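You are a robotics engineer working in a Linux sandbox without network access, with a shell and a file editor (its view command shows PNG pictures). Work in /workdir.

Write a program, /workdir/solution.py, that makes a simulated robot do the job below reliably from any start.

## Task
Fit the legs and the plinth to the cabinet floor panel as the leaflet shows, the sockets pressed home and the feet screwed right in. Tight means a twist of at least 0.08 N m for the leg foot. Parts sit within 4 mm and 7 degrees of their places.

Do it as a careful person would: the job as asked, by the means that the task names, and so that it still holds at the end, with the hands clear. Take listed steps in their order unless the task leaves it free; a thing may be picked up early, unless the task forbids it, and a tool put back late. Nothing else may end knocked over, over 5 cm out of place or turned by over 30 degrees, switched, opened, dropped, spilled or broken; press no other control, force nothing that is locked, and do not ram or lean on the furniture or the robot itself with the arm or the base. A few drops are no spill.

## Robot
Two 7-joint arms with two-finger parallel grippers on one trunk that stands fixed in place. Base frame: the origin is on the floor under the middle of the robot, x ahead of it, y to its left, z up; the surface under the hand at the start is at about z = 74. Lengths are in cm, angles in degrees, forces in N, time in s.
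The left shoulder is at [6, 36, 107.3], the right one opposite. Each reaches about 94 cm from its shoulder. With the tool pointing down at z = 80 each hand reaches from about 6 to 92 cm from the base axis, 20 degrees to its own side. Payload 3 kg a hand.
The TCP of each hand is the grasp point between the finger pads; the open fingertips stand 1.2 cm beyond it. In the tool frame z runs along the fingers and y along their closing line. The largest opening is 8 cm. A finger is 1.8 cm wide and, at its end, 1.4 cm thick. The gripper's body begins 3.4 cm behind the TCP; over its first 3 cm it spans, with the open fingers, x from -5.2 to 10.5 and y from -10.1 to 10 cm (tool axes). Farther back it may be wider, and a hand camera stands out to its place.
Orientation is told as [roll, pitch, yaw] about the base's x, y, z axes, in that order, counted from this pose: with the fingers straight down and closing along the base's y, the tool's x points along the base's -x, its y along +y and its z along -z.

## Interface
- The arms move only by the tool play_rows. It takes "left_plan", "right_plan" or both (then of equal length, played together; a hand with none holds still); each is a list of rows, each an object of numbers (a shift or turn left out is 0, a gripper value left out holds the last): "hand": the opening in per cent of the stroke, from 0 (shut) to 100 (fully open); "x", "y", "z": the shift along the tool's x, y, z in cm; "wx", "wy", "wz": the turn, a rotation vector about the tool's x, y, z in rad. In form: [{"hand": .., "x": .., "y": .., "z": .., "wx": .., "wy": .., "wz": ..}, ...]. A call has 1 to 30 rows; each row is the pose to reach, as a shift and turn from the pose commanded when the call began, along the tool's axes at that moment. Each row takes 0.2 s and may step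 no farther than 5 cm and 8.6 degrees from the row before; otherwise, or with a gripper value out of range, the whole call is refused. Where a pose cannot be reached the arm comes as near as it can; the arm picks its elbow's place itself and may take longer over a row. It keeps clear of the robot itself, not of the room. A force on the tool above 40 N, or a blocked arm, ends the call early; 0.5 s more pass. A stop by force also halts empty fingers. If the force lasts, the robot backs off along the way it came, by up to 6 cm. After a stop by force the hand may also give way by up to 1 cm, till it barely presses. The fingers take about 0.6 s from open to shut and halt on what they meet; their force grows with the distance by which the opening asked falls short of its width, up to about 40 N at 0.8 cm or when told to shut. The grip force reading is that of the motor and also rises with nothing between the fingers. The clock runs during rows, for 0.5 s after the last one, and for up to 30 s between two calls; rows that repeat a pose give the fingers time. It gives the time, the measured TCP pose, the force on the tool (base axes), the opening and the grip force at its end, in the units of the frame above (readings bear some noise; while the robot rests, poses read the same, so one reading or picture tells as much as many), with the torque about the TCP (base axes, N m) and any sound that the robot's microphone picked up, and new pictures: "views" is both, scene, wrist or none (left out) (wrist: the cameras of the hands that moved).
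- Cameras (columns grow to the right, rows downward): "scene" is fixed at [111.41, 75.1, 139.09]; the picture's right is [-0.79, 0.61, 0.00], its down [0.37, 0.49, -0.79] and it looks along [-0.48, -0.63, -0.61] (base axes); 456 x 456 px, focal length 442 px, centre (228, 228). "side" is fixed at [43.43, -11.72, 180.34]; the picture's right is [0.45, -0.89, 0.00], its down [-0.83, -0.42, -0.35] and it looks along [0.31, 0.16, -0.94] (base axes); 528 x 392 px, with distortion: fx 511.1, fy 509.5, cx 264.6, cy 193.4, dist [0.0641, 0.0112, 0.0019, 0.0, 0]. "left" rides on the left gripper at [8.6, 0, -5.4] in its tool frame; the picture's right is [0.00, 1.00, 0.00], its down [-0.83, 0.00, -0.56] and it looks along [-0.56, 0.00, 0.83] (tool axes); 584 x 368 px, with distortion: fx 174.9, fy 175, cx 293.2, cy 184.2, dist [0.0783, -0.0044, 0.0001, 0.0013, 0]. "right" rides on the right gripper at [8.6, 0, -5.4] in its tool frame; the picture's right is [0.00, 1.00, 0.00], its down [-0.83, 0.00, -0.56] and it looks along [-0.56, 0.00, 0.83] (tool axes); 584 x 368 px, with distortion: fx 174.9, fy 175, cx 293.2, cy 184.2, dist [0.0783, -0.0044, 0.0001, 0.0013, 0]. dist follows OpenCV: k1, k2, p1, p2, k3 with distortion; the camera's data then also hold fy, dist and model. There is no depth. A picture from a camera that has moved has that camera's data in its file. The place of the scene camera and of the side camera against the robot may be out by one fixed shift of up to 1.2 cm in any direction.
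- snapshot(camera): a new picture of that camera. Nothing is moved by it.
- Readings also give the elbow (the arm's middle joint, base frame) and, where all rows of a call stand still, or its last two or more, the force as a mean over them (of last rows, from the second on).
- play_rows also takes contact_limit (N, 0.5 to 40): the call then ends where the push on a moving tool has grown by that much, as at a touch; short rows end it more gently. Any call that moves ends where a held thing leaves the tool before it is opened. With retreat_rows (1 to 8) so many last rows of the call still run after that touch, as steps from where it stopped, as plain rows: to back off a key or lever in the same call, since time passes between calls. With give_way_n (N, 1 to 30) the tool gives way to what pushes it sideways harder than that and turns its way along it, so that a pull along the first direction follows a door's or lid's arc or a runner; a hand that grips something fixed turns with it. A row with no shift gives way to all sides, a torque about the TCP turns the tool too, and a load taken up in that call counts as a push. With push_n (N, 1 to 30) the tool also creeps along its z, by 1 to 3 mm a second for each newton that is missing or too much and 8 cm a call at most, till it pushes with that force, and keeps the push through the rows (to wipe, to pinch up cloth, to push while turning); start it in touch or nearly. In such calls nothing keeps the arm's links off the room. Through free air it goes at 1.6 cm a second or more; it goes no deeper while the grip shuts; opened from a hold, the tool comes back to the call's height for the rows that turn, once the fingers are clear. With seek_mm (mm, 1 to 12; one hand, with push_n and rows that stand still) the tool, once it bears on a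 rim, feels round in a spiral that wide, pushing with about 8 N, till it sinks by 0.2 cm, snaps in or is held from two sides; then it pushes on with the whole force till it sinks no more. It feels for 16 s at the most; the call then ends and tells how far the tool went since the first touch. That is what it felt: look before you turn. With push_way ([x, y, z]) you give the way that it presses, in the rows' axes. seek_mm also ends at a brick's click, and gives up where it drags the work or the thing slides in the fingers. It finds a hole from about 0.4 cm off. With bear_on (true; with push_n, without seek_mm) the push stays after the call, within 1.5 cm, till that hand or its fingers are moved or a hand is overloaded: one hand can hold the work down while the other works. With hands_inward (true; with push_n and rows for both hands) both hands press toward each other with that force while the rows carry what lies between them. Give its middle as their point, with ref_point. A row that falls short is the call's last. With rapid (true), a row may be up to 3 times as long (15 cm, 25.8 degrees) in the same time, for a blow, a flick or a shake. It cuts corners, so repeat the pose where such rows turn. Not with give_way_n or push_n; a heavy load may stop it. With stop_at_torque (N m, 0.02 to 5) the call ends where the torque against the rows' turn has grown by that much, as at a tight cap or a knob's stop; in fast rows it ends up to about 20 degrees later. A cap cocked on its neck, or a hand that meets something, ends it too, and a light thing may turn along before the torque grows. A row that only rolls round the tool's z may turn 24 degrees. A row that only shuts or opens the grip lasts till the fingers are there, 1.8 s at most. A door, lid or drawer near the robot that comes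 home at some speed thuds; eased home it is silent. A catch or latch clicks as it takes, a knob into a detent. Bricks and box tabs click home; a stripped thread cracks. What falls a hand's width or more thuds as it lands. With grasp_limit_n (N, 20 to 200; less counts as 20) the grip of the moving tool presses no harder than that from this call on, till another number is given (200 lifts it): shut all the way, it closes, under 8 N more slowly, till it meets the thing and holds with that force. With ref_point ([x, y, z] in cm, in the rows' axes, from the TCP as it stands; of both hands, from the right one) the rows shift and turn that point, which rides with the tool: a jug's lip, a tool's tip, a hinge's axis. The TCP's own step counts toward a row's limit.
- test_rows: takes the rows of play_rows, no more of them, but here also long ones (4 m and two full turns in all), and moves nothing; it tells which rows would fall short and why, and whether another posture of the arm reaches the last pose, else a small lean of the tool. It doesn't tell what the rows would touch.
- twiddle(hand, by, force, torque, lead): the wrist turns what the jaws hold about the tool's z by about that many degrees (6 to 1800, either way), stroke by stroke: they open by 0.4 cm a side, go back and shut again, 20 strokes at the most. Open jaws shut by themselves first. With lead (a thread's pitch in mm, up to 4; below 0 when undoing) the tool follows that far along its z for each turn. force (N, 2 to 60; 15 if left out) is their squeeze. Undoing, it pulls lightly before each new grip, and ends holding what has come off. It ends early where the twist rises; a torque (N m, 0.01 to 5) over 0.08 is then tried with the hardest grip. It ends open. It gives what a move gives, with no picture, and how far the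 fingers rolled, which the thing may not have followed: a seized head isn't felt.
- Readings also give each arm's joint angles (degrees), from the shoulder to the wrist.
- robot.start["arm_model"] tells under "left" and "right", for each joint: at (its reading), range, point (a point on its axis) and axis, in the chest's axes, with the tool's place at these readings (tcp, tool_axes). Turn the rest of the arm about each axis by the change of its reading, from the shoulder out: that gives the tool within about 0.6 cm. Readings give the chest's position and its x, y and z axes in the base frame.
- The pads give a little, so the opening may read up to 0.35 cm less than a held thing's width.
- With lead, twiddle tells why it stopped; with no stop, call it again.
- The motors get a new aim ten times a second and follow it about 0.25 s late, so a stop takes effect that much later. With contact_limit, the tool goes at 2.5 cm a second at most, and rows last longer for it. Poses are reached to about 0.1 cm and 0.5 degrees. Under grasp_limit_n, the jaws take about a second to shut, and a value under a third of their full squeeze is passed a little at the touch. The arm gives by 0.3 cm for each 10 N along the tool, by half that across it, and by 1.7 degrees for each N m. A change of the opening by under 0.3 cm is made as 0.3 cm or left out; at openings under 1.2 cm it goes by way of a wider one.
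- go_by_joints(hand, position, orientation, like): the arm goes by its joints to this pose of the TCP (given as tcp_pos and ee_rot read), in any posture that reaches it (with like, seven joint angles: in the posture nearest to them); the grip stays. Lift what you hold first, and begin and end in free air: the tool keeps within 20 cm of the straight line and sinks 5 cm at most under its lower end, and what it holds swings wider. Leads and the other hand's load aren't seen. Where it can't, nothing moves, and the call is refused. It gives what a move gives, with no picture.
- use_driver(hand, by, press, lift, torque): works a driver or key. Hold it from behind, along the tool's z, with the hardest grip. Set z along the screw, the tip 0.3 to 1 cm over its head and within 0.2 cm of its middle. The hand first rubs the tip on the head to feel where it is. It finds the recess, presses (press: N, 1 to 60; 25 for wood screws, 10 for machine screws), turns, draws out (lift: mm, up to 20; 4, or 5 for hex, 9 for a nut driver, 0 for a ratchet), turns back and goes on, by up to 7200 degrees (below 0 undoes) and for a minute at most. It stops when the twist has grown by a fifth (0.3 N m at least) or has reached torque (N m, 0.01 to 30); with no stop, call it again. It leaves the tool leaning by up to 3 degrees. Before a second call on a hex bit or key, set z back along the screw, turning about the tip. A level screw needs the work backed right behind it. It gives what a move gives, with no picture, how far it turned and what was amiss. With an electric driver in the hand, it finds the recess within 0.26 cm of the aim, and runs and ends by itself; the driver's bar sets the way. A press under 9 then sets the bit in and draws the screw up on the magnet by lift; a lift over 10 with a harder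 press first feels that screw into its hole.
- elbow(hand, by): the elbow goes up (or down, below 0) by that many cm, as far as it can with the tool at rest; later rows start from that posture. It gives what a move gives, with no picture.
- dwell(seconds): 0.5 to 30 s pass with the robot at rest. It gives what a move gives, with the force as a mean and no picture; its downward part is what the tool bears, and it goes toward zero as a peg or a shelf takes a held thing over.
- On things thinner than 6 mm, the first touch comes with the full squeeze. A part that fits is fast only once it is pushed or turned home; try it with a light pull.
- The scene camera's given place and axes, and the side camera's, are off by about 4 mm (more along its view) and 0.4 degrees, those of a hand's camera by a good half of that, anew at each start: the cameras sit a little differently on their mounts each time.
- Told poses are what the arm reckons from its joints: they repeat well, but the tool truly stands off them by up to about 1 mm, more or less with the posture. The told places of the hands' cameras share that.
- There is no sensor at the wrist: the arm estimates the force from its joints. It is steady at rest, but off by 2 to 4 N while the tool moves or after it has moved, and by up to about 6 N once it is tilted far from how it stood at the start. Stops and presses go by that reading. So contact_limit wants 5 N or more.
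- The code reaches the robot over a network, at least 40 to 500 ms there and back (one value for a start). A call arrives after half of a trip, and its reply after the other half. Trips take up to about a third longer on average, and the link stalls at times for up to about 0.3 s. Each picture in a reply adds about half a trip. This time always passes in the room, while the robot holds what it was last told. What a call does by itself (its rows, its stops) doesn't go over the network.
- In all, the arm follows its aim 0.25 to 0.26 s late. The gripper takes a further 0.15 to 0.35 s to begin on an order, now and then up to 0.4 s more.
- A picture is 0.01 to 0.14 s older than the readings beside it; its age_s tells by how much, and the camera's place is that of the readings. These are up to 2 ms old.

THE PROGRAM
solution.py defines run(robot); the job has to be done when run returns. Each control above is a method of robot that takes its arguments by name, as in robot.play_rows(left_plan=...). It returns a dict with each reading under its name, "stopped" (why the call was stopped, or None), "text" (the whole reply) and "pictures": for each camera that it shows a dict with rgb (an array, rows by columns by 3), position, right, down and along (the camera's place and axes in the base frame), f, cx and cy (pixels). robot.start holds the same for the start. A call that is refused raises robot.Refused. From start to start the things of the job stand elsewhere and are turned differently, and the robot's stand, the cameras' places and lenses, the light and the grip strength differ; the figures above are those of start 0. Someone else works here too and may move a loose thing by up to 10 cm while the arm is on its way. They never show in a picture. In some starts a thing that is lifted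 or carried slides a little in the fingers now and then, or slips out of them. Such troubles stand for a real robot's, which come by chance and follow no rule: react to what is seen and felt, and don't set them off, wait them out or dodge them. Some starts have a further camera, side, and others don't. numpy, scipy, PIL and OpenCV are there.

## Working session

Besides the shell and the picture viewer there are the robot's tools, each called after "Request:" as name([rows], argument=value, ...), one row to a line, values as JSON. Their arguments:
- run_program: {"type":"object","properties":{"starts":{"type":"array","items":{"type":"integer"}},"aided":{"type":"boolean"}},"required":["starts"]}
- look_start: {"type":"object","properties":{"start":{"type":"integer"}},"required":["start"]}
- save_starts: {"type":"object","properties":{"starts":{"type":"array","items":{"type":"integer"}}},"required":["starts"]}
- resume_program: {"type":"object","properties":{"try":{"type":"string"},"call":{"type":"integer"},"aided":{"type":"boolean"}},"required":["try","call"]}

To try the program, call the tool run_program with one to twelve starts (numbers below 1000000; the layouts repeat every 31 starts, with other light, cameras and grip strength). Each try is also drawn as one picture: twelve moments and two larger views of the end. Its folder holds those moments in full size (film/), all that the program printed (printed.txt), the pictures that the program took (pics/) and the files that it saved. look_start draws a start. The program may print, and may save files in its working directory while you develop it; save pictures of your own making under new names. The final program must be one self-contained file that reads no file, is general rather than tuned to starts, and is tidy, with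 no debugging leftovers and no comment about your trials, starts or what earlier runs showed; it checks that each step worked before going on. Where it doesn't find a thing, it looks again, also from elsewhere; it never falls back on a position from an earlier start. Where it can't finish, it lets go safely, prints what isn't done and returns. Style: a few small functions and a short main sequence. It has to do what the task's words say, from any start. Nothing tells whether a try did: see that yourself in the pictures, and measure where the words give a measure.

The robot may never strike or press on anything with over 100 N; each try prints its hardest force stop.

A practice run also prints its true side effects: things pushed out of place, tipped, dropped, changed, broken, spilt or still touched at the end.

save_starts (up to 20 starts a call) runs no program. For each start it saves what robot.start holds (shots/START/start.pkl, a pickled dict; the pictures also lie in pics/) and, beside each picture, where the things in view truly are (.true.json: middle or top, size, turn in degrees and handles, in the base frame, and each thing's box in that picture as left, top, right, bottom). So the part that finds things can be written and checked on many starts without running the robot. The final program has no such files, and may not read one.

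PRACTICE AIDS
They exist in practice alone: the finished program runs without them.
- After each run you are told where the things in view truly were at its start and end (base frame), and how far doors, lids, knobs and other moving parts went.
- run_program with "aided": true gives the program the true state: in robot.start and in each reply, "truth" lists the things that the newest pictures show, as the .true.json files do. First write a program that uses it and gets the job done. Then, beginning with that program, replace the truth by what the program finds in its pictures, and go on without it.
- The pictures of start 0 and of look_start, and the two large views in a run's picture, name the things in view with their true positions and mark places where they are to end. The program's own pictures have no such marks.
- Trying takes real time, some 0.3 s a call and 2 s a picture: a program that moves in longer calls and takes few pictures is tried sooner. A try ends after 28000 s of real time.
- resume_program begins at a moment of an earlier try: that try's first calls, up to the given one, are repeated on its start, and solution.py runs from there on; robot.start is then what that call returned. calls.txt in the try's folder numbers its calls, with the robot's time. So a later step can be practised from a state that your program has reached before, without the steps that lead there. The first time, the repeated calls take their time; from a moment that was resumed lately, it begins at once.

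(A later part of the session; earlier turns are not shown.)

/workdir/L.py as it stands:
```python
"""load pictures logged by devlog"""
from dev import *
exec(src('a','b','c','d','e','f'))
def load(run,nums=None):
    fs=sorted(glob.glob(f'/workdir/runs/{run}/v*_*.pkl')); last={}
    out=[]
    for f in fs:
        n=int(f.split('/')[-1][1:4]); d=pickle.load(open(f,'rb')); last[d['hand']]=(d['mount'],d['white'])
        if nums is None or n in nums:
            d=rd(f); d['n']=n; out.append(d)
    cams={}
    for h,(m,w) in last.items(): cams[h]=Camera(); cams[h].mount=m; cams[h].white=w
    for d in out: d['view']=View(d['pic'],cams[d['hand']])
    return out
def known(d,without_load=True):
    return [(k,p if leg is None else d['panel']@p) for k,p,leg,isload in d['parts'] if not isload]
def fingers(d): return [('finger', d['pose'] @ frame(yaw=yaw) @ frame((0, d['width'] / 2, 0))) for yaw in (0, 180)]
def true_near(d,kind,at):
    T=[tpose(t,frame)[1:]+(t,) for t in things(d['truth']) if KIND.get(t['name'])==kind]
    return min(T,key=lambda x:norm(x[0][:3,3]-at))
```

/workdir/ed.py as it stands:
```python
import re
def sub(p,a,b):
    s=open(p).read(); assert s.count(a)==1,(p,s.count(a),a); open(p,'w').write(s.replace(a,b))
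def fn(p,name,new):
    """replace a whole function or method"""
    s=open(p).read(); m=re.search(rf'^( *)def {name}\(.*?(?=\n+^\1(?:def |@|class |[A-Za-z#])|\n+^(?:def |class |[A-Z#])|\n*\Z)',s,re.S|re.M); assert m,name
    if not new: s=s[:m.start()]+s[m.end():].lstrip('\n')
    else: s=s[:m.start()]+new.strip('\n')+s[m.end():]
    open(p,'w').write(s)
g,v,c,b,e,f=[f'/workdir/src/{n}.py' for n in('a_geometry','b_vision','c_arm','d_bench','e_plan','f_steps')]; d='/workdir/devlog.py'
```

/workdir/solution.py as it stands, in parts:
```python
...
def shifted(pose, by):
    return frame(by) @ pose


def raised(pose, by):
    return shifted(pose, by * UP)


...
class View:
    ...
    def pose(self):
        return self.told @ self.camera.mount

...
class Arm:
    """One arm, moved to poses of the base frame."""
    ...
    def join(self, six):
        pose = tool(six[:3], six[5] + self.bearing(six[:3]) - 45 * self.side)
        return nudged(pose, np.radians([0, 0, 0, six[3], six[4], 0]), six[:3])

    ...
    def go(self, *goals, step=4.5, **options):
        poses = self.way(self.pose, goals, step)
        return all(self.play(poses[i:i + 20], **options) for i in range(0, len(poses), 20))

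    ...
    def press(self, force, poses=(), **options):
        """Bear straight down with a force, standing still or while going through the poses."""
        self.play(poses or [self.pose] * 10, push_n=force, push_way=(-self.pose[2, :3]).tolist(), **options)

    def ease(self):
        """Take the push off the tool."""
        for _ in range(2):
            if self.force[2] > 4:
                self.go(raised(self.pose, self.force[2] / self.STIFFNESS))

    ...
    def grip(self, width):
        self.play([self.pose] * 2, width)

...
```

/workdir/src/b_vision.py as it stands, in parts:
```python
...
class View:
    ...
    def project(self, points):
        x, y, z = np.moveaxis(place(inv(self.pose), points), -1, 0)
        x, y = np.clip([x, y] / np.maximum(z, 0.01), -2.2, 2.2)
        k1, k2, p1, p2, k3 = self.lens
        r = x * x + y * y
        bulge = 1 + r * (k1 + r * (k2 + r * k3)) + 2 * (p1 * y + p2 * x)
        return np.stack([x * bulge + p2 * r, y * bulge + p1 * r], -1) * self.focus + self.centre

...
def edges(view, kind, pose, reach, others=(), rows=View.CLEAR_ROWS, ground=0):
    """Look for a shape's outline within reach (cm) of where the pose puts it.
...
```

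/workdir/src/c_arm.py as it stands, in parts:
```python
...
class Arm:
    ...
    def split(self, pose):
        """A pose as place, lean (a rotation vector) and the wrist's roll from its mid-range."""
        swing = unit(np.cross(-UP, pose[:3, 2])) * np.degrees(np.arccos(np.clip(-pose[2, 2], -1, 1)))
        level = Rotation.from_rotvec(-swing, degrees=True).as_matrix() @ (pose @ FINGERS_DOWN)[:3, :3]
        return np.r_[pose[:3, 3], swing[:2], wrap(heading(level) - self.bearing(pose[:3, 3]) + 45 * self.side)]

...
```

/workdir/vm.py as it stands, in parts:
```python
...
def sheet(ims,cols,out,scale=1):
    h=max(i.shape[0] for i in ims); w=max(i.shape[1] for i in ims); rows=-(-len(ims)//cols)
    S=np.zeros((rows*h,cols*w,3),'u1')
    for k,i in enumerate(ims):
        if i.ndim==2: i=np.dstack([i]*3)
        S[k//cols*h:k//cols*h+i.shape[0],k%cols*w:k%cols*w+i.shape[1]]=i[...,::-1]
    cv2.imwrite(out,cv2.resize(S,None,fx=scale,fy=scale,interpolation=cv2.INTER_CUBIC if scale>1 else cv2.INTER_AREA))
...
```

```bash
cd /workdir; cut -c1-210 runs/018_start0/log.txt | tail -n +3 | grep -v "  grip\|follow_panel q[01].[09]\|put_on" | awk '/next_move clip/{f=1} f||/UPSET|press/' | head -120
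```

```text
179s #77     press {'push_n': 30} [59.44, 18.8, 77.76] F [-8.2, 0.2, 30.7] w 3.6  {'heard': 'snap'}
214s #97     press {'push_n': 30} [59.82, 1.24, 77.75] F [-6.7, 2.4, 28.9] w 3.6  {'heard': 'snap'}
251s #115     press {'push_n': 30} [75.43, 20.4, 77.77] F [-7.8, 1.8, 29.3] w 4.15  {'heard': 'snap'}
288s #134     press {'push_n': 30} [76.95, 2.83, 77.69] F [-8.7, 0.9, 30.2] w 4.15  {'heard': 'snap'}
330s #153     press {'push_n': 12} [58.24, 18.85, 85.15] F [0.6, -0.3, 12.5] w 3.12  
363s #171     press {'push_n': 12} [75.3, 20.37, 85.14] F [-3.3, -1.0, 10.8] w 3.12  
397s #188     press {'push_n': 12} [77.03, 2.9, 85.2] F [0.3, 0.9, 12.2] w 3.19  
432s #208     press {'push_n': 6, 'stop_at_torque': 0.15} [58.17, 18.77, 87.07] F [0.2, 0.0, 1.3] w 3.17 stopped in row 4 (right hand): the torque gre 
439s #213     press {'push_n': 6, 'stop_at_torque': 0.15} [58.19, 18.79, 86.49] F [-0.1, 0.2, 0.8] w 3.17 stopped in row 8 (right hand): the torque gre 
444s #216     press {'push_n': 12} [58.18, 18.83, 85.26] F [0.2, 0.5, 11.6] w 3.17  
477s #234     press {'push_n': 6, 'stop_at_torque': 0.15} [59.87, 1.26, 86.65] F [1.1, -0.3, 2.1] w 3.14 stopped in row 7 (right hand): the torque gre 
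482s #237     press {'push_n': 12} [59.95, 1.28, 85.3] F [-2.2, -1.1, 11.4] w 3.14  
486s #240 next_move clip [81.84 35.3  76.3 ] -> leg 1 left tilt 0 cost 0.7
502s #246 approach v46 err[-0.11  0.09 -0.1 ] yaw2.5 lean0.0/0
510s #250 check_load v47 q0.26 w5.76 err[-0.02  0.21 -0.13] yaw1.0 lean0.0/0
510s #250 tube_top_offset [ 0.    0.04 -0.  ]
516s #253 sink h10.56
519s #254 sink h7.88
522s #256 let_go tube[76.9  2.8 82. ]y-83.0t0 clip[77.8  2.9 79.1]y-86.0t0 socket[76.9  2.9 76.5]y95.0t0
522s #256 next_move clip [80.28 44.06 76.34] -> leg 0 left tilt 8 cost 2.1
536s #262 approach v48 err[-0.14 -0.01 -0.05] yaw0.9 lean0.0/0
542s #266 check_load v49 q0.48 w5.76 err[-0.03  0.24 -0.03] yaw0.5 lean0.1/0
542s #266 tube_top_offset [-0.03 -0.   -0.  ]
548s #269 sink h10.56
550s #270 sink h7.88
553s #272 let_go tube[75.3 20.4 82. ]y-85.0t0 clip[76.2 20.5 79.1]y-87.0t0 socket[75.3 20.4 76.5]y95.0t0
553s #272 next_move foot [ 67.65 -14.51  74.3 ] -> leg 0 left tilt 14 cost 1.0
567s #278 approach v50 err[-0.02  0.07 -0.05] yaw-0.0 lean0.0/0
574s #282 check_load v51 q0.74 w5.21 err[-0.05  0.02 -0.07] yaw0.0 lean0.3/0
574s #282 tube_top_offset [ 0.04  0.07 -0.  ]
579s #285 sink h11.42
583s #288 let_go tube[75.3 20.3 82. ]y-85.0t0 clip[76.3 20.4 79.1]y-86.0t0 socket[75.3 20.4 76.6]y95.0t0 foot[75.4 20.3 89. ]y-64.0t0
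583s #288 next_move foot [ 76.37 -16.07  74.34] -> leg 1 right tilt 14 cost 1.0
596s #293 approach v52 err[-0.   -0.   -0.01] yaw-0.0 lean0.0/0
602s #297 check_load v53 q0.67 w5.28 err[ 0.   -0.02 -0.03] yaw-0.0 lean0.3/0
602s #297 tube_top_offset [-0.03  0.01 -0.  ]
608s #300 sink h11.41
612s #303 let_go tube[77.   2.8 82. ]y-85.0t0 clip[77.9  2.8 79.1]y-86.0t0 socket[77.   2.8 76.6]y95.0t0 foot[77.   2.8 89. ]y-77.0t0
612s #303 next_move foot [ 65.73 -24.34  74.32] -> leg 2 right tilt 0 cost 0.0
622s #308 approach v54 err[-0.   -0.01 -0.03] yaw-0.0 lean0.0/0
629s #312 check_load v55 q0.60 w5.28 err[ 0.06  0.06 -0.16] yaw0.0 lean0.4/0
629s #312 tube_top_offset [-0.05  0.02 -0.  ]
635s #315 sink h11.23
639s #318 let_go tube[58.2 18.7 82. ]y-85.0t0 socket[58.2 18.7 76.5]y-85.0t0 foot[58.2 18.7 89. ]y-88.0t0
639s #318 next_move foot [ 69.35 -33.63  74.86] -> leg 3 right tilt 28 cost 4.1
650s #323 approach v56 err[-0.   -0.07  0.06] yaw-0.0 lean55.0/55
658s #327 check_load v57 q0.68 w5.18 err[-0.07 -0.09  0.04] yaw-0.0 lean0.3/1
658s #327 tube_top_offset [-0. -0. -0.]
664s #330     go {'contact_limit': 8} [59.94, 1.34, 91.13] F [2.0, -1.1, 1.7] w 5.18 stopped in row 4 (right hand): dF was asked;  
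665s #331 sink h11.46
669s #334 let_go tube[59.9  1.1 82. ]y-85.0t0 socket[59.9  1.2 76.6]y-85.0t0 foot[59.9  1.1 89. ]y-133.0t0
680s #339 approach v58 err[-0.16  0.06 -0.1 ] yaw0.0 lean0.0/0
744s #340     g {'by': 900, 'force': 15, 'lead': 4, 'torque': 0.2} [75.34, 20.37, 89.11] F [-1.0, 0.4, -1.2] w 6.65  {'fingers rolled': 900.0, 'strokes': 7}
794s #341     g {'by': 900, 'force': 15, 'lead': 4, 'torque': 0.2} [75.31, 20.49, 88.53] F [-0.7, 1.4, 0.1] w 6.74 the twist at the wrist rose to the torque ask {'fingers rolled': 545.0, 'strokes': 6}
797s #343 let_go tube[75.4 20.4 82. ]y-87.0t0 clip[76.2 20.5 79.1]y-83.0t0 socket[75.3 20.4 76.6]y95.0t0 foot[75.4 20.4 87.4]y-66.0t0
797s #343 screw_in 0 done
804s #347 approach v59 err[-0.04  0.03 -0.1 ] yaw-0.0 lean0.0/0
869s #348     g {'by': 900, 'force': 15, 'lead': 4, 'torque': 0.2} [76.93, 2.76, 89.13] F [-0.4, -1.0, -0.3] w 6.77  {'fingers rolled': 900.0, 'strokes': 7}
919s #349     g {'by': 900, 'force': 15, 'lead': 4, 'torque': 0.2} [76.95, 2.81, 88.47] F [1.4, 0.4, -1.2] w 6.67 the twist at the wrist rose to the torque ask {'fingers rolled': 545.0, 'strokes': 6}
922s #351 let_go tube[76.9  2.8 82. ]y-87.0t0 clip[77.8  2.8 79.1]y-85.0t0 socket[77.   2.8 76.6]y95.0t0 foot[76.9  2.8 87.4]y-81.0t0
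922s #351 screw_in 1 done
934s #356 approach v60 err[ 0.02 -0.04 -0.1 ] yaw0.0 lean0.0/0
1006s #357     g {'by': 900, 'force': 15, 'lead': 4, 'torque': 0.2} [58.17, 18.7, 89.71] F [1.2, -0.6, 1.1] w 6.84  {'fingers rolled': 382.0, 'strokes': 7}
1066s #358     g {'by': 900, 'force': 15, 'lead': 4, 'torque': 0.2} [58.23, 18.56, 89.13] F [0.1, -0.8, 0.7] w 6.65  {'fingers rolled': 578.0, 'strokes': 6}
1116s #359     g {'by': 900, 'force': 15, 'lead': 4, 'torque': 0.2} [58.29, 18.6, 88.64] F [0.9, -1.3, -0.2] w 6.7 the twist at the wrist rose to the torque ask {'fingers rolled': 481.0, 'strokes': 6}
1120s #361 let_go tube[58.3 18.8 82. ]y-87.0t0 socket[58.3 18.8 76.6]y-85.0t0 foot[58.3 18.8 87.4]y-91.0t0
1120s #361 screw_in 2 done
1126s #365 approach v61 err[-0.02  0.   -0.1 ] yaw0.0 lean0.0/0
1196s #366     g {'by': 900, 'force': 15, 'lead': 4, 'torque': 0.2} [59.82, 1.12, 89.24] F [0.3, -2.4, 1.2] w 6.77  {'fingers rolled': 811.0, 'strokes': 6}
1251s #367     g {'by': 900, 'force': 15, 'lead': 4, 'torque': 0.2} [59.91, 1.26, 88.59] F [2.1, -1.2, 1.2] w 6.7 the twist at the wrist rose to the torque ask {'fingers rolled': 614.0, 'strokes': 6}
1254s #369 let_go tube[59.8  1.5 82. ]y-89.0t1 socket[59.7  1.5 76.6]y-87.0t1 foot[59.9  1.5 87.4]y-137.0t1
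1254s #369 screw_in 3 done
1254s #369 next_move plinth [72.55 50.18 76.36] -> leg 0 left tilt 0 cost 0.2
1265s #374 approach v62 err[-0.2   0.01  0.01] yaw0.6 lean0.1/0
1275s #379 check_load v63 q0.24 w1.61 err[-0.    0.26 -0.03] yaw0.5 lean0.4/0
1279s #381     go {'contact_limit': 8} [80.95, 11.55, 91.28] F [1.0, -0.5, -3.1] w 1.61 stopped in row 7 (left hand): dF was asked; t 
1280s #382     go {'contact_limit': 8} [80.98, 11.61, 91.01] F [2.1, -0.6, -5.4] w 1.61 stopped in row 3 (left hand): dF was asked; t 
1284s #384     go {'contact_limit': 8} [80.99, 11.57, 87.75] F [0.9, -0.4, -3.1] w 1.61 stopped in row 8 (left hand): dF was asked; t 
1285s #385 sink h0.07
1286s #386 sink h-0.02
1290s #388 let_go plinth[80.6 11.4 83. ]y-86.0t0
1290s #388 CRASH Refused('row 13 steps farther than a row can; nothing moved') _answer:53 <- call:67 <- call:1087 <- play:550 <- <genexpr>:555 <- go:555 <- travel:662 <- run:1065 <- run:1129
```

View /workdir/runs/018_start0/film.png

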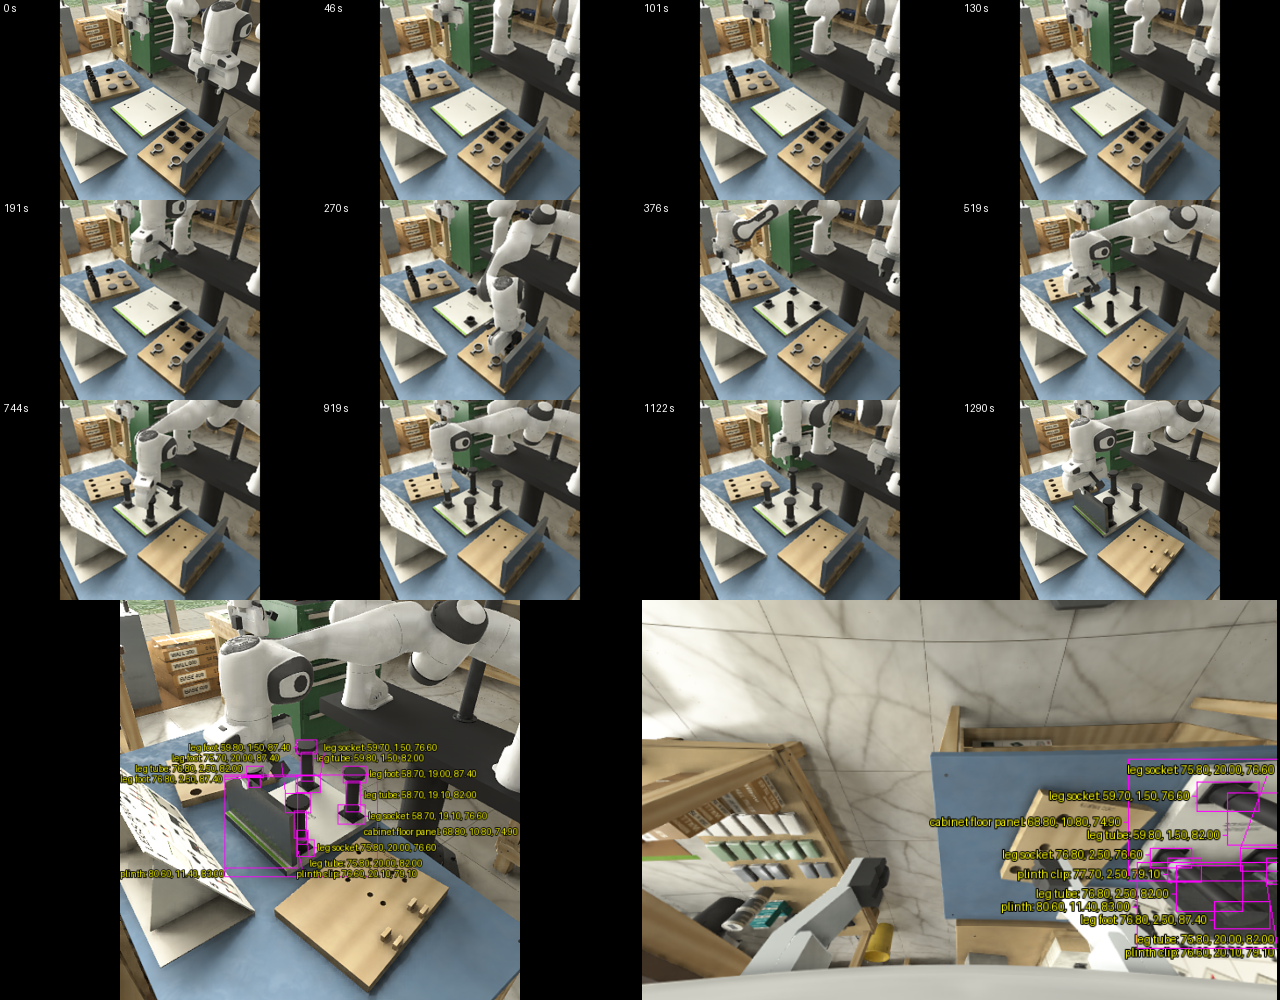

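```bash
cd /workdir && head -2 runs/018_start0/log.txt | cut -c1-420; cut -c1-190 runs/018_start8/log.txt | tail -n +3 | grep -v "  grip\|follow_panel q[01].[09]\|put_on\|approach\|tube_top\|'by'\|screw_in\|next_move" | head -70
cat > u6.py <<'E'
from L import *
ims=[]
for a in sys.argv[1:]:
    run,n=a.split(':'); d=load(run,[int(n)])[0]; v=d['view']; k=d['load']
    T,t=true_near(d,k,(d['pose']@d['held'])[:3,3])
    E=edges(v,k,T,.3,known(d)+fingers(d),rows=330)
    im=(np.clip(v.rgb*.7,0,1)**.7*255).astype('u1'); z=2; im=cv2.resize(im,None,fx=z,fy=z,interpolation=cv2.INTER_CUBIC)
    p,nn,o,px,st=E
    for a_,b_,s in zip(v.project(p),v.project(p+nn*o[:,None]),st):
        cv2.circle(im,tuple(((a_+.25)*z).round().astype(int)),1,(255,0,0),-1)
        if s>.5: cv2.circle(im,tuple(((b_+.25)*z).round().astype(int)),1,(0,255,0),-1)
    ims.append(im[:680,260:900])
sheet(ims,2,'o.png')
E
python3 u6.py 018_start0:47 018_start0:49 018_start0:63 018_start0:55
```

```text
40s #21 find_panel err[-0.02 -0.06 -0.  ] yaw0.6 lean0.0/0
138s #61 survey foot[ 67.7 -14.5  76.6] tube[ 86.4 -13.8  81.7] foot[ 76.4 -16.1  76.6] foot[ 65.7 -24.3  76.6] socket[74.  33.7 77. ] socket[66.1 32.2 77. ] socket[72.4 42.5 77. ] socket[64.5 41.  77.1] tube[ 83.3 -31.6  81.7] tube[ 85.4 -19.7  81.7] foot[ 68.9 -35.4  76.2]L55 tube[ 84.3 -25.6  81.7] plinth[72.7 49.4 80.9] clip[81.1 44.2 77. ] clip[82.6 35.4 77. ]
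103s #52 check_load v19 q0.78 w3.61 err[0.05 0.09 0.03] yaw0.2 lean0.5/1
107s #55     go {'contact_limit': 8} [59.9, 16.06, 78.68] F [0.8, -0.2, -0.3] w 3.61 stopped in row 3 (left hand): dF was asked; t 
108s #56     go {'contact_limit': 8} [59.92, 16.06, 78.68] F [0.7, -0.2, 0.4] w 3.61 stopped in row 2 (left hand): dF was asked; t 
110s #57     go {'contact_limit': 8} [59.88, 16.06, 78.68] F [1.4, -0.2, 0.5] w 3.61 stopped in row 2 (left hand): dF was asked; t 
110s #57 sink h1.15
112s #58     press {'push_n': 30} [59.95, 16.03, 78.67] F [-5.4, 4.6, 29.8] w 3.61  
130s #60     press {'push_n': 8, 'seek_mm': 4} [60.49, 16.31, 77.92] F [-1.5, 5.9, 6.3] w 3.61  {'the left tool went since the first touch': [0.6, 0.25, -0.75]}
130s #60 feel_way h0.39
132s #61     press {'push_n': 30} [60.53, 16.21, 77.72] F [-8.9, 7.1, 29.3] w 3.61  
138s #65 let_go socket[57.9 16.2 76.8]y-90.0t2
144s #69 refind_panel err[-0.03 -0.11 -0.  ] yaw-0.1 lean0.0/0
158s #77 check_load v23 q0.81 w3.61 err[0.07 0.04 0.02] yaw-0.4 lean0.3/0
158s #77 follow_panel q0.80 err[ 0.02 -0.16  0.  ] yaw-0.6 lean0.0/0
162s #80 sink h0.90
165s #81     press {'push_n': 30} [57.74, -1.4, 77.69] F [-8.3, 8.2, 29.0] w 3.61  {'heard': 'snap'}
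169s #84 let_go socket[57.8 -1.5 76.6]y-90.0t0
188s #94 check_load v25 q0.69 w4.09 err[ 0.02 -0.02  0.15] yaw0.0 lean0.2/0
188s #94 follow_panel q0.80 err[ 0.03 -0.12  0.  ] yaw0.4 lean0.0/0
193s #97     go {'contact_limit': 8} [75.05, 16.0, 78.99] F [0.8, 0.1, 0.3] w 4.09 stopped in row 3 (left hand): dF was asked; t 
194s #98     go {'contact_limit': 8} [74.94, 16.06, 78.97] F [1.0, 1.3, 0.1] w 4.09 stopped in row 2 (left hand): dF was asked; t 
195s #99     go {'contact_limit': 8} [74.98, 16.11, 78.87] F [0.5, 0.9, 0.0] w 4.09 stopped in row 2 (left hand): dF was asked; t 
195s #99 sink h1.10
198s #100     press {'push_n': 30} [75.03, 16.1, 77.9] F [-9.0, 4.3, 30.3] w 4.09  {'heard': 'snap'}
202s #104 let_go socket[75.  16.1 76.6]y90.0t1
222s #114 check_load v27 q0.69 w4.16 err[ 0.01 -0.01 -0.11] yaw-0.5 lean0.3/0
226s #117 sink h0.86
229s #118     press {'push_n': 30} [75.03, -1.59, 77.69] F [-11.0, 5.6, 29.8] w 4.16  {'heard': 'snap'}
233s #122 let_go socket[75.  -1.6 76.6]y90.0t0
253s #133 check_load v29 q0.91 w3.12 err[ 0.13 -0.   -0.04] yaw-1.4 lean10.2/10
253s #133 follow_panel q0.68 err[-0.06 -0.14  0.  ] yaw-0.3 lean0.0/0
260s #136 sink h0.39
262s #137     press {'push_n': 12} [75.08, 15.88, 85.33] F [0.2, 0.2, 11.6] w 3.12  
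266s #141 let_go tube[75.  15.9 82. ]y-90.0t1 socket[75.1 16.  76.6]y90.0t1
282s #151 check_load v31 q1.00 w3.1 err[ 0.11  0.04 -0.07] yaw0.7 lean0.5/0
288s #154 sink h0.33
290s #155     press {'push_n': 12} [75.1, -1.57, 85.23] F [1.1, 1.0, 11.5] w 3.1  
294s #158 let_go tube[75.  -1.7 82. ]y-90.0t0 socket[75.  -1.7 76.5]y90.0t0
309s #168 check_load v33 q0.81 w3.1 err[ 0.12  0.08 -0.13] yaw-9.3 lean0.1/1
316s #171     go {'contact_limit': 8} [57.93, 16.03, 87.22] F [1.4, 1.4, 1.0] w 3.1 stopped in row 5 (right hand): dF was asked;  
317s #172     go {'contact_limit': 8} [57.95, 15.99, 87.24] F [0.1, 0.3, 0.7] w 3.1 stopped in row 3 (right hand): dF was asked;  
318s #173     go {'contact_limit': 8} [57.94, 16.04, 87.22] F [-1.4, 3.2, 1.7] w 3.1 stopped in row 3 (right hand): dF was asked;  
318s #173 sink h2.38
321s #174     press {'push_n': 6, 'stop_at_torque': 0.15} [57.93, 16.04, 87.3] F [0.1, 5.2, 5.3] w 3.1  
322s #175     go {'contact_limit': 8} [57.96, 16.01, 87.38] F [0.4, 2.6, 1.4] w 3.1 stopped in row 3 (right hand): dF was asked;  
323s #176     go {'contact_limit': 8} [57.94, 16.0, 87.37] F [1.5, 3.6, 2.1] w 3.1 stopped in row 3 (right hand): dF was asked;  
324s #177     go {'contact_limit': 8} [57.94, 16.0, 87.29] F [0.1, 2.3, 0.9] w 3.1 stopped in row 3 (right hand): dF was asked;  
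324s #177 sink h2.45
328s #178     press {'push_n': 6, 'stop_at_torque': 0.15} [57.92, 15.98, 86.83] F [2.0, 1.8, 0.7] w 3.1  
329s #179 sink h0.49
332s #180     press {'push_n': 12} [57.95, 16.02, 85.31] F [-0.8, 0.1, 11.0] w 3.1  
336s #184 let_go tube[57.8 15.9 82.2]y-89.0t0 socket[57.8 16.  76.7]y-90.0t0
352s #194 check_load v35 q0.92 w3.19 err[ 0.13  0.03 -0.05] yaw-3.1 lean0.3/1
357s #197     go {'contact_limit': 8} [57.99, -1.62, 87.15] F [0.5, 0.5, 2.0] w 3.19 stopped in row 5 (right hand): dF was asked;  
358s #198     go {'contact_limit': 8} [57.91, -1.62, 87.17] F [2.3, 0.9, 1.2] w 3.19 stopped in row 2 (right hand): dF was asked;  
359s #199     go {'contact_limit': 8} [57.98, -1.68, 87.14] F [1.1, -0.4, 0.2] w 3.19 stopped in row 2 (right hand): dF was asked;  
359s #199 sink h2.16
360s #200     press {'push_n': 6, 'stop_at_torque': 0.15} [57.97, -1.63, 87.14] F [-0.4, 0.1, -0.3] w 3.19 stopped in row 3 (right hand): the torque gre 
363s #202     go {'contact_limit': 8} [58.0, -1.6, 85.36] F [0.2, -0.6, 1.0] w 3.19 stopped in row 5 (right hand): dF was asked;  
364s #203 sink h0.37
366s #204     press {'push_n': 12} [58.0, -1.58, 85.34] F [-1.8, -1.4, 11.4] w 3.19  
370s #207 let_go tube[57.8 -1.6 82. ]y-88.0t0 socket[57.8 -1.6 76.5]y-90.0t0
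389s #217 check_load v37 q0.62 w5.76 err[ 0.06 -0.03  0.  ] yaw-0.3 lean0.4/1
394s #220 sink h10.50
396s #221 sink h7.96
399s #223 let_go tube[75.  -1.7 82. ]y-90.0t0 clip[75.8 -1.6 79.1]y-87.0t0 socket[75.  -1.7 76.5]y90.0t0
416s #233 check_load v39 q0.76 w5.76 err[ 0.03  0.01 -0.06] yaw0.7 lean0.2/1
416s #233 follow_panel q0.83 err[-0.08 -0.08  0.  ] yaw-0.2 lean0.0/0
421s #236     go {'contact_limit': 8} [75.85, 15.84, 89.01] F [-0.2, 0.4, 0.1] w 5.76 stopped in row 6 (left hand): dF was asked; t 
422s #237     go {'contact_limit': 8} [75.83, 15.78, 88.95] F [-0.2, 0.6, 0.3] w 5.76 stopped in row 3 (left hand): dF was asked; t 
423s #238     go {'contact_limit': 8} [75.83, 15.79, 88.94] F [-0.1, 0.3, 0.3] w 5.76 stopped in row 3 (left hand): dF was asked; t 
```

View /workdir/o.png

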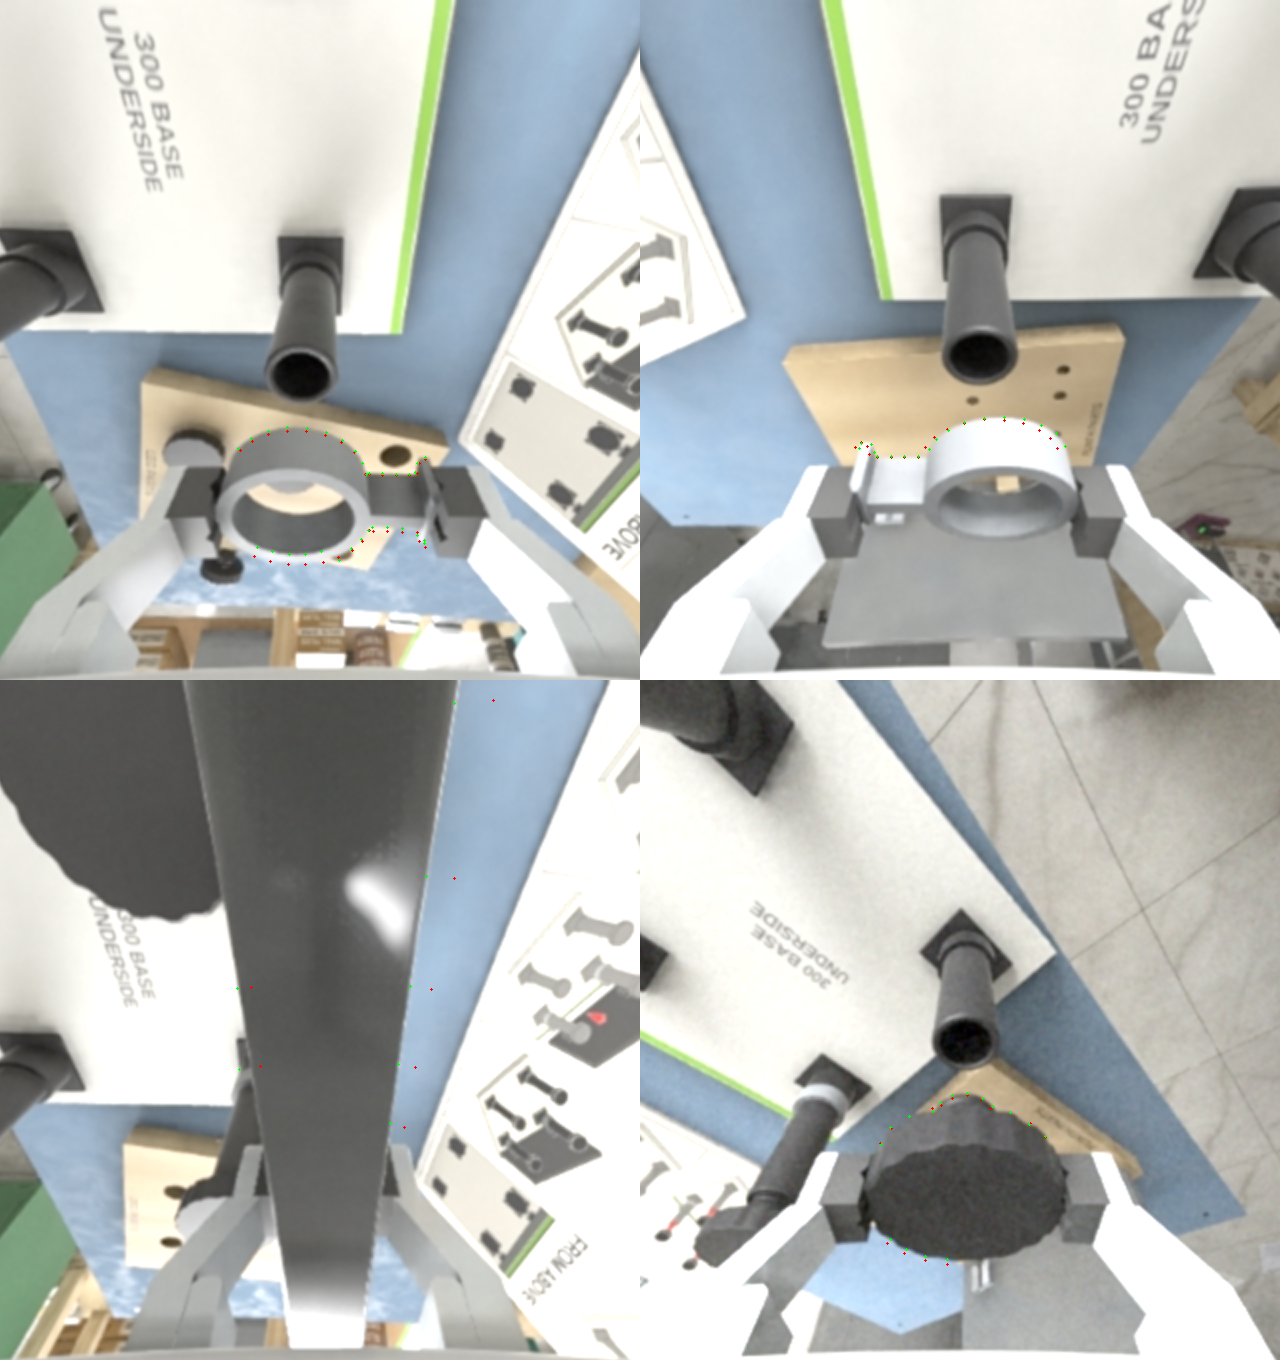

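```bash
cd /workdir && cat > x0.py <<'E'
def P(arm,tag):
    r=arm.reply; T=r.get('truth') or []; T=T['things'] if isinstance(T,dict) else T
    near=' '.join(f"{t['name'][-6:]}{t['centre']}y{t['yaw']}t{t['tilt']}" for t in T if norm((t['centre']-arm.pose[:3,3])[:2])<3.5)
    print(tag, r['time_s'], arm.pose[:3,3].round(2), r[arm.name+'_ee_rot'], 'F',arm.force, 'T', r[arm.name+'_wrist_torque'], 'w',arm.width, r.get('heard',''), (r.get('stopped') or '')[:50],near)
E
cat > x1.py <<'E'
def run(robot):
    arm=Arm(robot,'left'); P(arm,'start')
    arm.press(30,give_way_n=3); P(arm,'giveway')
    arm.go(raised(arm.pose,-.3)); P(arm,'more')
    arm.ease(); P(arm,'ease')
    arm.grip(5); P(arm,'open')
    arm.grip(0); P(arm,'shut')
    arm.press(30,give_way_n=3); P(arm,'giveway')
    arm.go(raised(arm.pose,-.3)); P(arm,'more')
    arm.ease(); P(arm,'ease')
E
cat src/a_*.py src/b_*.py src/c_*.py x0.py x1.py > solution.py
```

```text
(no output)
```

Request:
resume_program(try="018_start8", call=61, aided=true)

```text
start 8: the program ran to its end; ended at 144 s after 8 calls; force stops 0; side effects: ul socket3 is still touched; picture: runs/019_start8/film.png
truly, at the start (base frame, cm): cabinet floor panel middle [69.2, 7.0, 74.9], turned -92.0 degrees; leg tube middle [85.0, -11.7, 80.2], turned -90.0 degrees; leg tube middle [85.1, -17.7, 80.2], turned -90.0 degrees; leg tube middle [85.1, -23.7, 80.2], turned -90.0 degrees; leg tube middle [85.2, -29.7, 80.2], turned -90.0 degrees; plinth clip middle [79.1, 39.5, 77.1], turned -106.0 degrees; plinth clip middle [76.5, 30.9, 77.1], turned -106.0 degrees; plinth middle [74.0, 48.4, 83.6], turned -16.0 degrees; leg socket middle [62.9, 44.3, 77.1], turned -106.0 degrees; leg foot middle [66.6, -15.8,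 76.1], turned -90.0 degrees; leg socket middle [60.4, 35.6, 77.1], turned -106.0 degrees; leg foot middle [73.2, -35.2, 75.8], turned -140.0 degrees; leg socket middle [70.6, 42.0, 77.1], turned -106.0 degrees; leg foot middle [75.6, -15.8, 76.1], turned -90.0 degrees; leg socket middle [68.0, 33.4, 77.1], turned -106.0 degrees; leg foot middle [75.6, -25.8, 76.1], turned -90.0 degrees
truly, at the end (base frame, cm): cabinet floor panel middle [69.5, 7.4, 74.9], turned -91.0 degrees; leg tube middle [85.0, -11.7, 80.2], turned -90.0 degrees; leg tube middle [85.1, -17.7, 80.2], turned -90.0 degrees; leg tube middle [85.1, -23.7, 80.2], turned -90.0 degrees; leg tube middle [85.2, -29.7, 80.2], turned -90.0 degrees; plinth clip middle [79.1, 39.5, 77.1], turned -106.0 degrees; plinth clip middle [76.5, 30.9, 77.1], turned -106.0 degrees; plinth middle [74.0, 48.4, 83.6], turned -16.0 degrees; leg socket middle [62.9, 44.3, 77.1], turned -106.0 degrees; leg foot middle [66.6, -15.8, 76.1], turned -90.0 degrees; leg socket middle [60.4, 35.6, 77.1], turned -106.0 degrees; leg foot middle [73.2, -35.2, 75.8], turned -140.0 degrees; leg socket middle [70.6, 42.0, 77.1], turned -106.0 degrees; leg foot middle [75.6, -15.8, 76.1], turned -90.0 degrees; leg socket middle [59.9, 16.3, 76.6], turned -91.0 degrees; leg foot middle [75.6, -25.8, 76.1], turned -90.0 degrees
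start 132.5 [60.56 16.2  77.73] [0.1, 0.3, -0.9] F [-8.9  7.1 29.3] T [-0.12, 0.32, -0.1] w 3.61   socket[60.3, 16.2, 76.8]y-91.0t3
giveway 135.0 [60.47 16.22 77.54] [0.0, -1.5, -0.9] F [-1.3  2.9 30.1] T [-0.21, 0.16, -0.06] w 3.61 snap  socket[60.3, 16.2, 76.6]y-91.0t1
more 135.8 [60.47 16.22 77.53] [0.0, -1.6, -0.9] F [-4.1  4.1 37.7] T [-0.23, 0.02, -0.07] w 3.61   socket[60.3, 16.2, 76.6]y-91.0t1
ease 136.6 [60.27 16.25 77.54] [0.0, -1.1, -0.9] F [ 3.1 -0.1  1.8] T [-0.26, 0.05, -0.14] w 3.61   socket[60.1, 16.2, 76.6]y-91.0t1
open 138.3 [60.16 16.23 77.47] [0.3, -0.4, -0.9] F [0.7 1.  1.5] T [0.01, 0.25, -0.02] w 4.99   socket[60.1, 16.2, 76.6]y-91.0t0
shut 139.7 [60.15 16.22 77.47] [0.2, -0.4, -0.9] F [0.9 0.4 0.2] T [0.0, 0.21, -0.03] w 3.61   socket[60.1, 16.2, 76.6]y-91.0t0
giveway 142.4 [60.17 16.22 77.44] [0.1, -0.4, -0.8] F [-1.7  1.3 30.1] T [-0.6, 0.98, -0.33] w 3.61   socket[60.1, 16.2, 76.6]y-91.0t0
more 143.3 [60.17 16.22 77.43] [0.0, -0.2, -0.8] F [-4.2  2.  35.6] T [-0.34, -0.17, -0.14] w 3.61   socket[60.1, 16.2, 76.5]y-91.0t0
ease 144.0 [60.01 16.3  77.44] [0.0, -0.2, -0.8] F [ 4.6 -3.3  2.3] T [0.13, 0.05, 0.16] w 3.61   socket[59.9, 16.3, 76.6]y-91.0t0
```

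```bash
cd /workdir && cat > x1.py <<'E'
def run(robot):
    arm=Arm(robot,'left'); P(arm,'start')
    arm.press(30,give_way_n=3); P(arm,'giveway')
    arm.press(1,give_way_n=3); P(arm,'ease')
    arm.press(30,give_way_n=3); P(arm,'giveway')
    arm.press(1,give_way_n=3); P(arm,'ease')
    arm.go(shifted(arm.pose,(-7,0,0)),step=.4); P(arm,'pull')
    arm.grip(5); arm.go(raised(arm.pose,6),step=1.2); P(arm,'up')
E
cat src/a_*.py src/b_*.py src/c_*.py x0.py x1.py > solution.py
```

```text
(no output)
```

Request:
resume_program(try="018_start8", call=61, aided=true)

```text
start 8: the program ran to its end; ended at 150 s after 7 calls; force stops 0; side effects: none; picture: runs/020_start8/film.png
truly, at the start (base frame, cm): cabinet floor panel middle [69.2, 7.0, 74.9], turned -92.0 degrees; leg tube middle [85.0, -11.7, 80.2], turned -90.0 degrees; leg tube middle [85.1, -17.7, 80.2], turned -90.0 degrees; leg tube middle [85.1, -23.7, 80.2], turned -90.0 degrees; leg tube middle [85.2, -29.7, 80.2], turned -90.0 degrees; plinth clip middle [79.1, 39.5, 77.1], turned -106.0 degrees; plinth clip middle [76.5, 30.9, 77.1], turned -106.0 degrees; plinth middle [74.0, 48.4, 83.6], turned -16.0 degrees; leg socket middle [62.9, 44.3, 77.1], turned -106.0 degrees; leg foot middle [66.6, -15.8, 76.1], turned -90.0 degrees; leg socket middle [60.4, 35.6, 77.1], turned -106.0 degrees; leg foot middle [73.2, -35.2, 75.8], turned -140.0 degrees; leg socket middle [70.6, 42.0, 77.1], turned -106.0 degrees; leg foot middle [75.6, -15.8, 76.1], turned -90.0 degrees; leg socket middle [68.0, 33.4, 77.1], turned -106.0 degrees; leg foot middle [75.6, -25.8, 76.1], turned -90.0 degrees
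truly, at the end (base frame, cm): cabinet floor panel middle [62.8, 7.5, 74.9], turned -90.0 degrees; leg tube middle [85.0, -11.7, 80.2], turned -90.0 degrees; leg tube middle [85.1, -17.7, 80.2], turned -90.0 degrees; leg tube middle [85.1, -23.7, 80.2], turned -90.0 degrees; leg tube middle [85.2, -29.7, 80.2], turned -90.0 degrees; plinth clip middle [79.1, 39.5, 77.1], turned -106.0 degrees; plinth clip middle [76.5, 30.9, 77.1], turned -106.0 degrees; plinth middle [74.0, 48.4, 83.6], turned -16.0 degrees; leg socket middle [62.9, 44.3, 77.1], turned -106.0 degrees; leg foot middle [66.6, -15.8, 76.1], turned -90.0 degrees; leg socket middle [60.4, 35.6, 77.1], turned -106.0 degrees; leg foot middle [73.2, -35.2, 75.8], turned -140.0 degrees; leg socket middle [70.6, 42.0, 77.1], turned -106.0 degrees; leg foot middle [75.6, -15.8, 76.1], turned -90.0 degrees; leg socket middle [53.1, 16.3, 76.6], turned -90.0 degrees; leg foot middle [75.6, -25.8, 76.1], turned -90.0 degrees
start 132.5 [60.56 16.2  77.73] [0.1, 0.3, -0.9] F [-8.9  7.1 29.3] T [-0.12, 0.32, -0.1] w 3.61   socket[60.3, 16.2, 76.8]y-91.0t3
giveway 135.0 [60.47 16.22 77.54] [0.0, -1.5, -0.9] F [-1.3  2.9 30.1] T [-0.21, 0.16, -0.06] w 3.61 snap  socket[60.3, 16.2, 76.6]y-91.0t1
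ease 137.6 [60.29 16.25 77.56] [0.1, -1.1, -0.8] F [2.9 0.7 2.2] T [-0.18, 0.1, -0.04] w 3.61   socket[60.1, 16.2, 76.6]y-91.0t1
giveway 140.2 [60.26 16.25 77.51] [0.1, -1.9, -0.9] F [-2.  -0.6 30.7] T [-0.11, 0.05, -0.04] w 3.61   socket[60.1, 16.2, 76.5]y-91.0t0
ease 142.7 [60.14 16.32 77.5 ] [0.2, -1.2, -0.8] F [ 0.4 -0.8  1.2] T [-0.16, 0.06, 0.01] w 3.61   socket[60.0, 16.3, 76.6]y-91.0t0
pull 146.9 [53.2  16.31 77.51] [0.4, -1.1, -0.3] F [ 4.3  0.7 -1.1] T [-0.05, 0.11, 0.24] w 3.61   socket[53.1, 16.3, 76.6]y-90.0t0
up 150.4 [53.16 16.35 83.45] [0.4, -1.1, -0.8] F [ 1.4  0.3 -0.5] T [-0.01, 0.21, -0.07] w 4.99   socket[53.1, 16.3, 76.6]y-90.0t0
```

```bash
cd /workdir; cut -c1-200 runs/018_start8/log.txt | awk '/^42[3-9]s/{f=1} f' | grep -v "  grip\|put_on\|approach\|screw_in\|tube_top\|next_move" | sed 's/stopped in row/row/; s/.contact_limit.: 8//' | cut -c1-170
```

```text
423s #238     go {} [75.83, 15.79, 88.94] F [-0.1, 0.3, 0.3] w 5.76 row 3 (left hand): dF was asked; t 
423s #238 sink h11.54
432s #239     press {'push_n': 8, 'seek_mm': 4} [75.79, 15.85, 84.41] F [0.7, -1.3, 0.0] w 5.76 row 10 (left hand): it sank and be {'the left tool went since the first to
432s #239 feel_way h7.01
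433s #240 sink h7.90
436s #242 let_go tube[75.  15.9 82. ]y-90.0t0 clip[75.9 15.9 79.1]y-89.0t0 socket[75.  15.9 76.6]y90.0t0
455s #252 check_load v41 q0.74 w5.28 err[ 0.08  0.1  -0.04] yaw0.0 lean0.1/0
455s #252 follow_panel q0.99 err[ 0.04 -0.12  0.  ] yaw-0.2 lean0.0/0
459s #255 sink h11.40
462s #258 let_go tube[75.1 15.9 82. ]y-90.0t0 clip[75.9 15.9 79.1]y-89.0t0 socket[75.  15.9 76.6]y90.0t0 foot[75.1 15.9 89. ]y-58.0t0
478s #267 check_load v43 q0.63 w5.24 err[ 0.02 -0.05 -0.08] yaw-0.0 lean0.2/0
478s #267 follow_panel q0.90 err[-0.11 -0.07  0.  ] yaw0.2 lean0.0/0
482s #270 sink h11.32
486s #273 let_go tube[75.  -1.7 82. ]y-90.0t0 clip[75.8 -1.6 79.1]y-86.0t0 socket[75.  -1.7 76.5]y90.0t0 foot[75.  -1.7 89. ]y-74.0t0
502s #282 check_load v45 q0.48 w5.24 err[-0.    0.03 -0.11] yaw0.0 lean0.4/0
502s #282 follow_panel q0.97 err[ 0.05 -0.07  0.  ] yaw-0.2 lean0.0/0
506s #285 sink h11.49
510s #288 let_go tube[58.  15.9 82.2]y-90.0t1 socket[57.9 16.  76.7]y-90.0t1 foot[58.  15.9 89.1]y-58.0t1
528s #297 check_load v47 q0.68 w5.21 err[ 0.04  0.   -0.05] yaw-0.0 lean0.3/1
528s #297 follow_panel q1.00 err[ 0.03 -0.05  0.  ] yaw-0.2 lean0.0/0
533s #300 sink h11.36
537s #303 let_go tube[57.8 -1.6 82. ]y-90.0t0 socket[57.8 -1.6 76.5]y-90.0t0 foot[57.8 -1.6 89. ]y177.0t0
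612s #309     g {'by': 900, 'force': 15, 'lead': 4, 'torque': 0.2} [75.03, 15.99, 89.24] F [0.6, -0.3, -0.7] w 6.8  {'fingers rolled': 900.0, 'strokes': 7}
661s #310     g {'by': 900, 'force': 15, 'lead': 4, 'torque': 0.2} [75.11, 16.14, 88.74] F [1.1, 1.7, -1.1] w 6.8 the twist at the wrist rose to the torque ask {'fingers 
664s #312 let_go tube[75.1 16.  82. ]y-92.0t0 clip[76.  16.  79.1]y-88.0t0 socket[75.1 15.9 76.6]y90.0t0 foot[75.1 16.  87.4]y-60.0t0
734s #317     g {'by': 900, 'force': 15, 'lead': 4, 'torque': 0.2} [74.96, -1.54, 89.22] F [1.0, -0.3, 0.4] w 6.8  {'fingers rolled': 900.0, 'strokes': 7}
783s #318     g {'by': 900, 'force': 15, 'lead': 4, 'torque': 0.2} [74.97, -1.61, 88.67] F [0.5, -0.7, -0.4] w 6.71 the twist at the wrist rose to the torque ask {'finger
786s #320 let_go tube[75.  -1.7 82. ]y-92.0t0 clip[75.8 -1.6 79.1]y-86.0t0 socket[75.  -1.7 76.6]y90.0t0 foot[75.  -1.7 87.4]y-76.0t0
862s #326     g {'by': 900, 'force': 15, 'lead': 4, 'torque': 0.2} [57.86, 15.96, 89.04] F [0.8, 2.0, -1.0] w 6.82  {'fingers rolled': 900.0, 'strokes': 7}
912s #327     g {'by': 900, 'force': 15, 'lead': 4, 'torque': 0.2} [57.88, 16.06, 88.48] F [-0.4, 1.2, -0.1] w 6.8 the twist at the wrist rose to the torque ask {'fingers
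915s #329 let_go tube[57.9 16.  82.2]y-93.0t0 socket[57.9 16.  76.7]y-90.0t0 foot[57.9 16.  87.5]y-61.0t0
987s #334     g {'by': 900, 'force': 15, 'lead': 4, 'torque': 0.2} [57.74, -1.66, 89.2] F [0.3, 0.5, -0.9] w 6.64  {'fingers rolled': 900.0, 'strokes': 7}
1037s #335     g {'by': 900, 'force': 15, 'lead': 4, 'torque': 0.2} [57.82, -1.74, 88.63] F [0.1, 1.4, -0.6] w 6.71 the twist at the wrist rose to the torque ask {'finger
1040s #337 let_go tube[57.7 -1.4 82. ]y-94.0t0 socket[57.7 -1.4 76.6]y-92.0t0 foot[57.8 -1.4 87.4]y172.0t0
1061s #348 check_load v53 q0.14 w1.61 err[-0.06  0.21 -0.05] yaw0.4 lean0.2/1
1061s #348 follow_panel q1.00 err[-0.23 -0.06  0.  ] yaw0.7 lean0.0/0
1064s #350     go {} [79.71, 6.82, 91.28] F [1.3, -0.5, -2.7] w 1.61 row 6 (left hand): dF was asked; t 
1067s #352 sink h-0.02
1068s #353 sink h-0.03
1072s #356 let_go plinth[79.4  6.6 83. ]y-92.0t0
1072s #356 CRASH Refused('row 14 steps farther than a row can; nothing moved') _answer:53 <- call:67 <- call:1087 <- play:550 <- <genexpr>:555 <- go:555 <- travel:662 <- 
```

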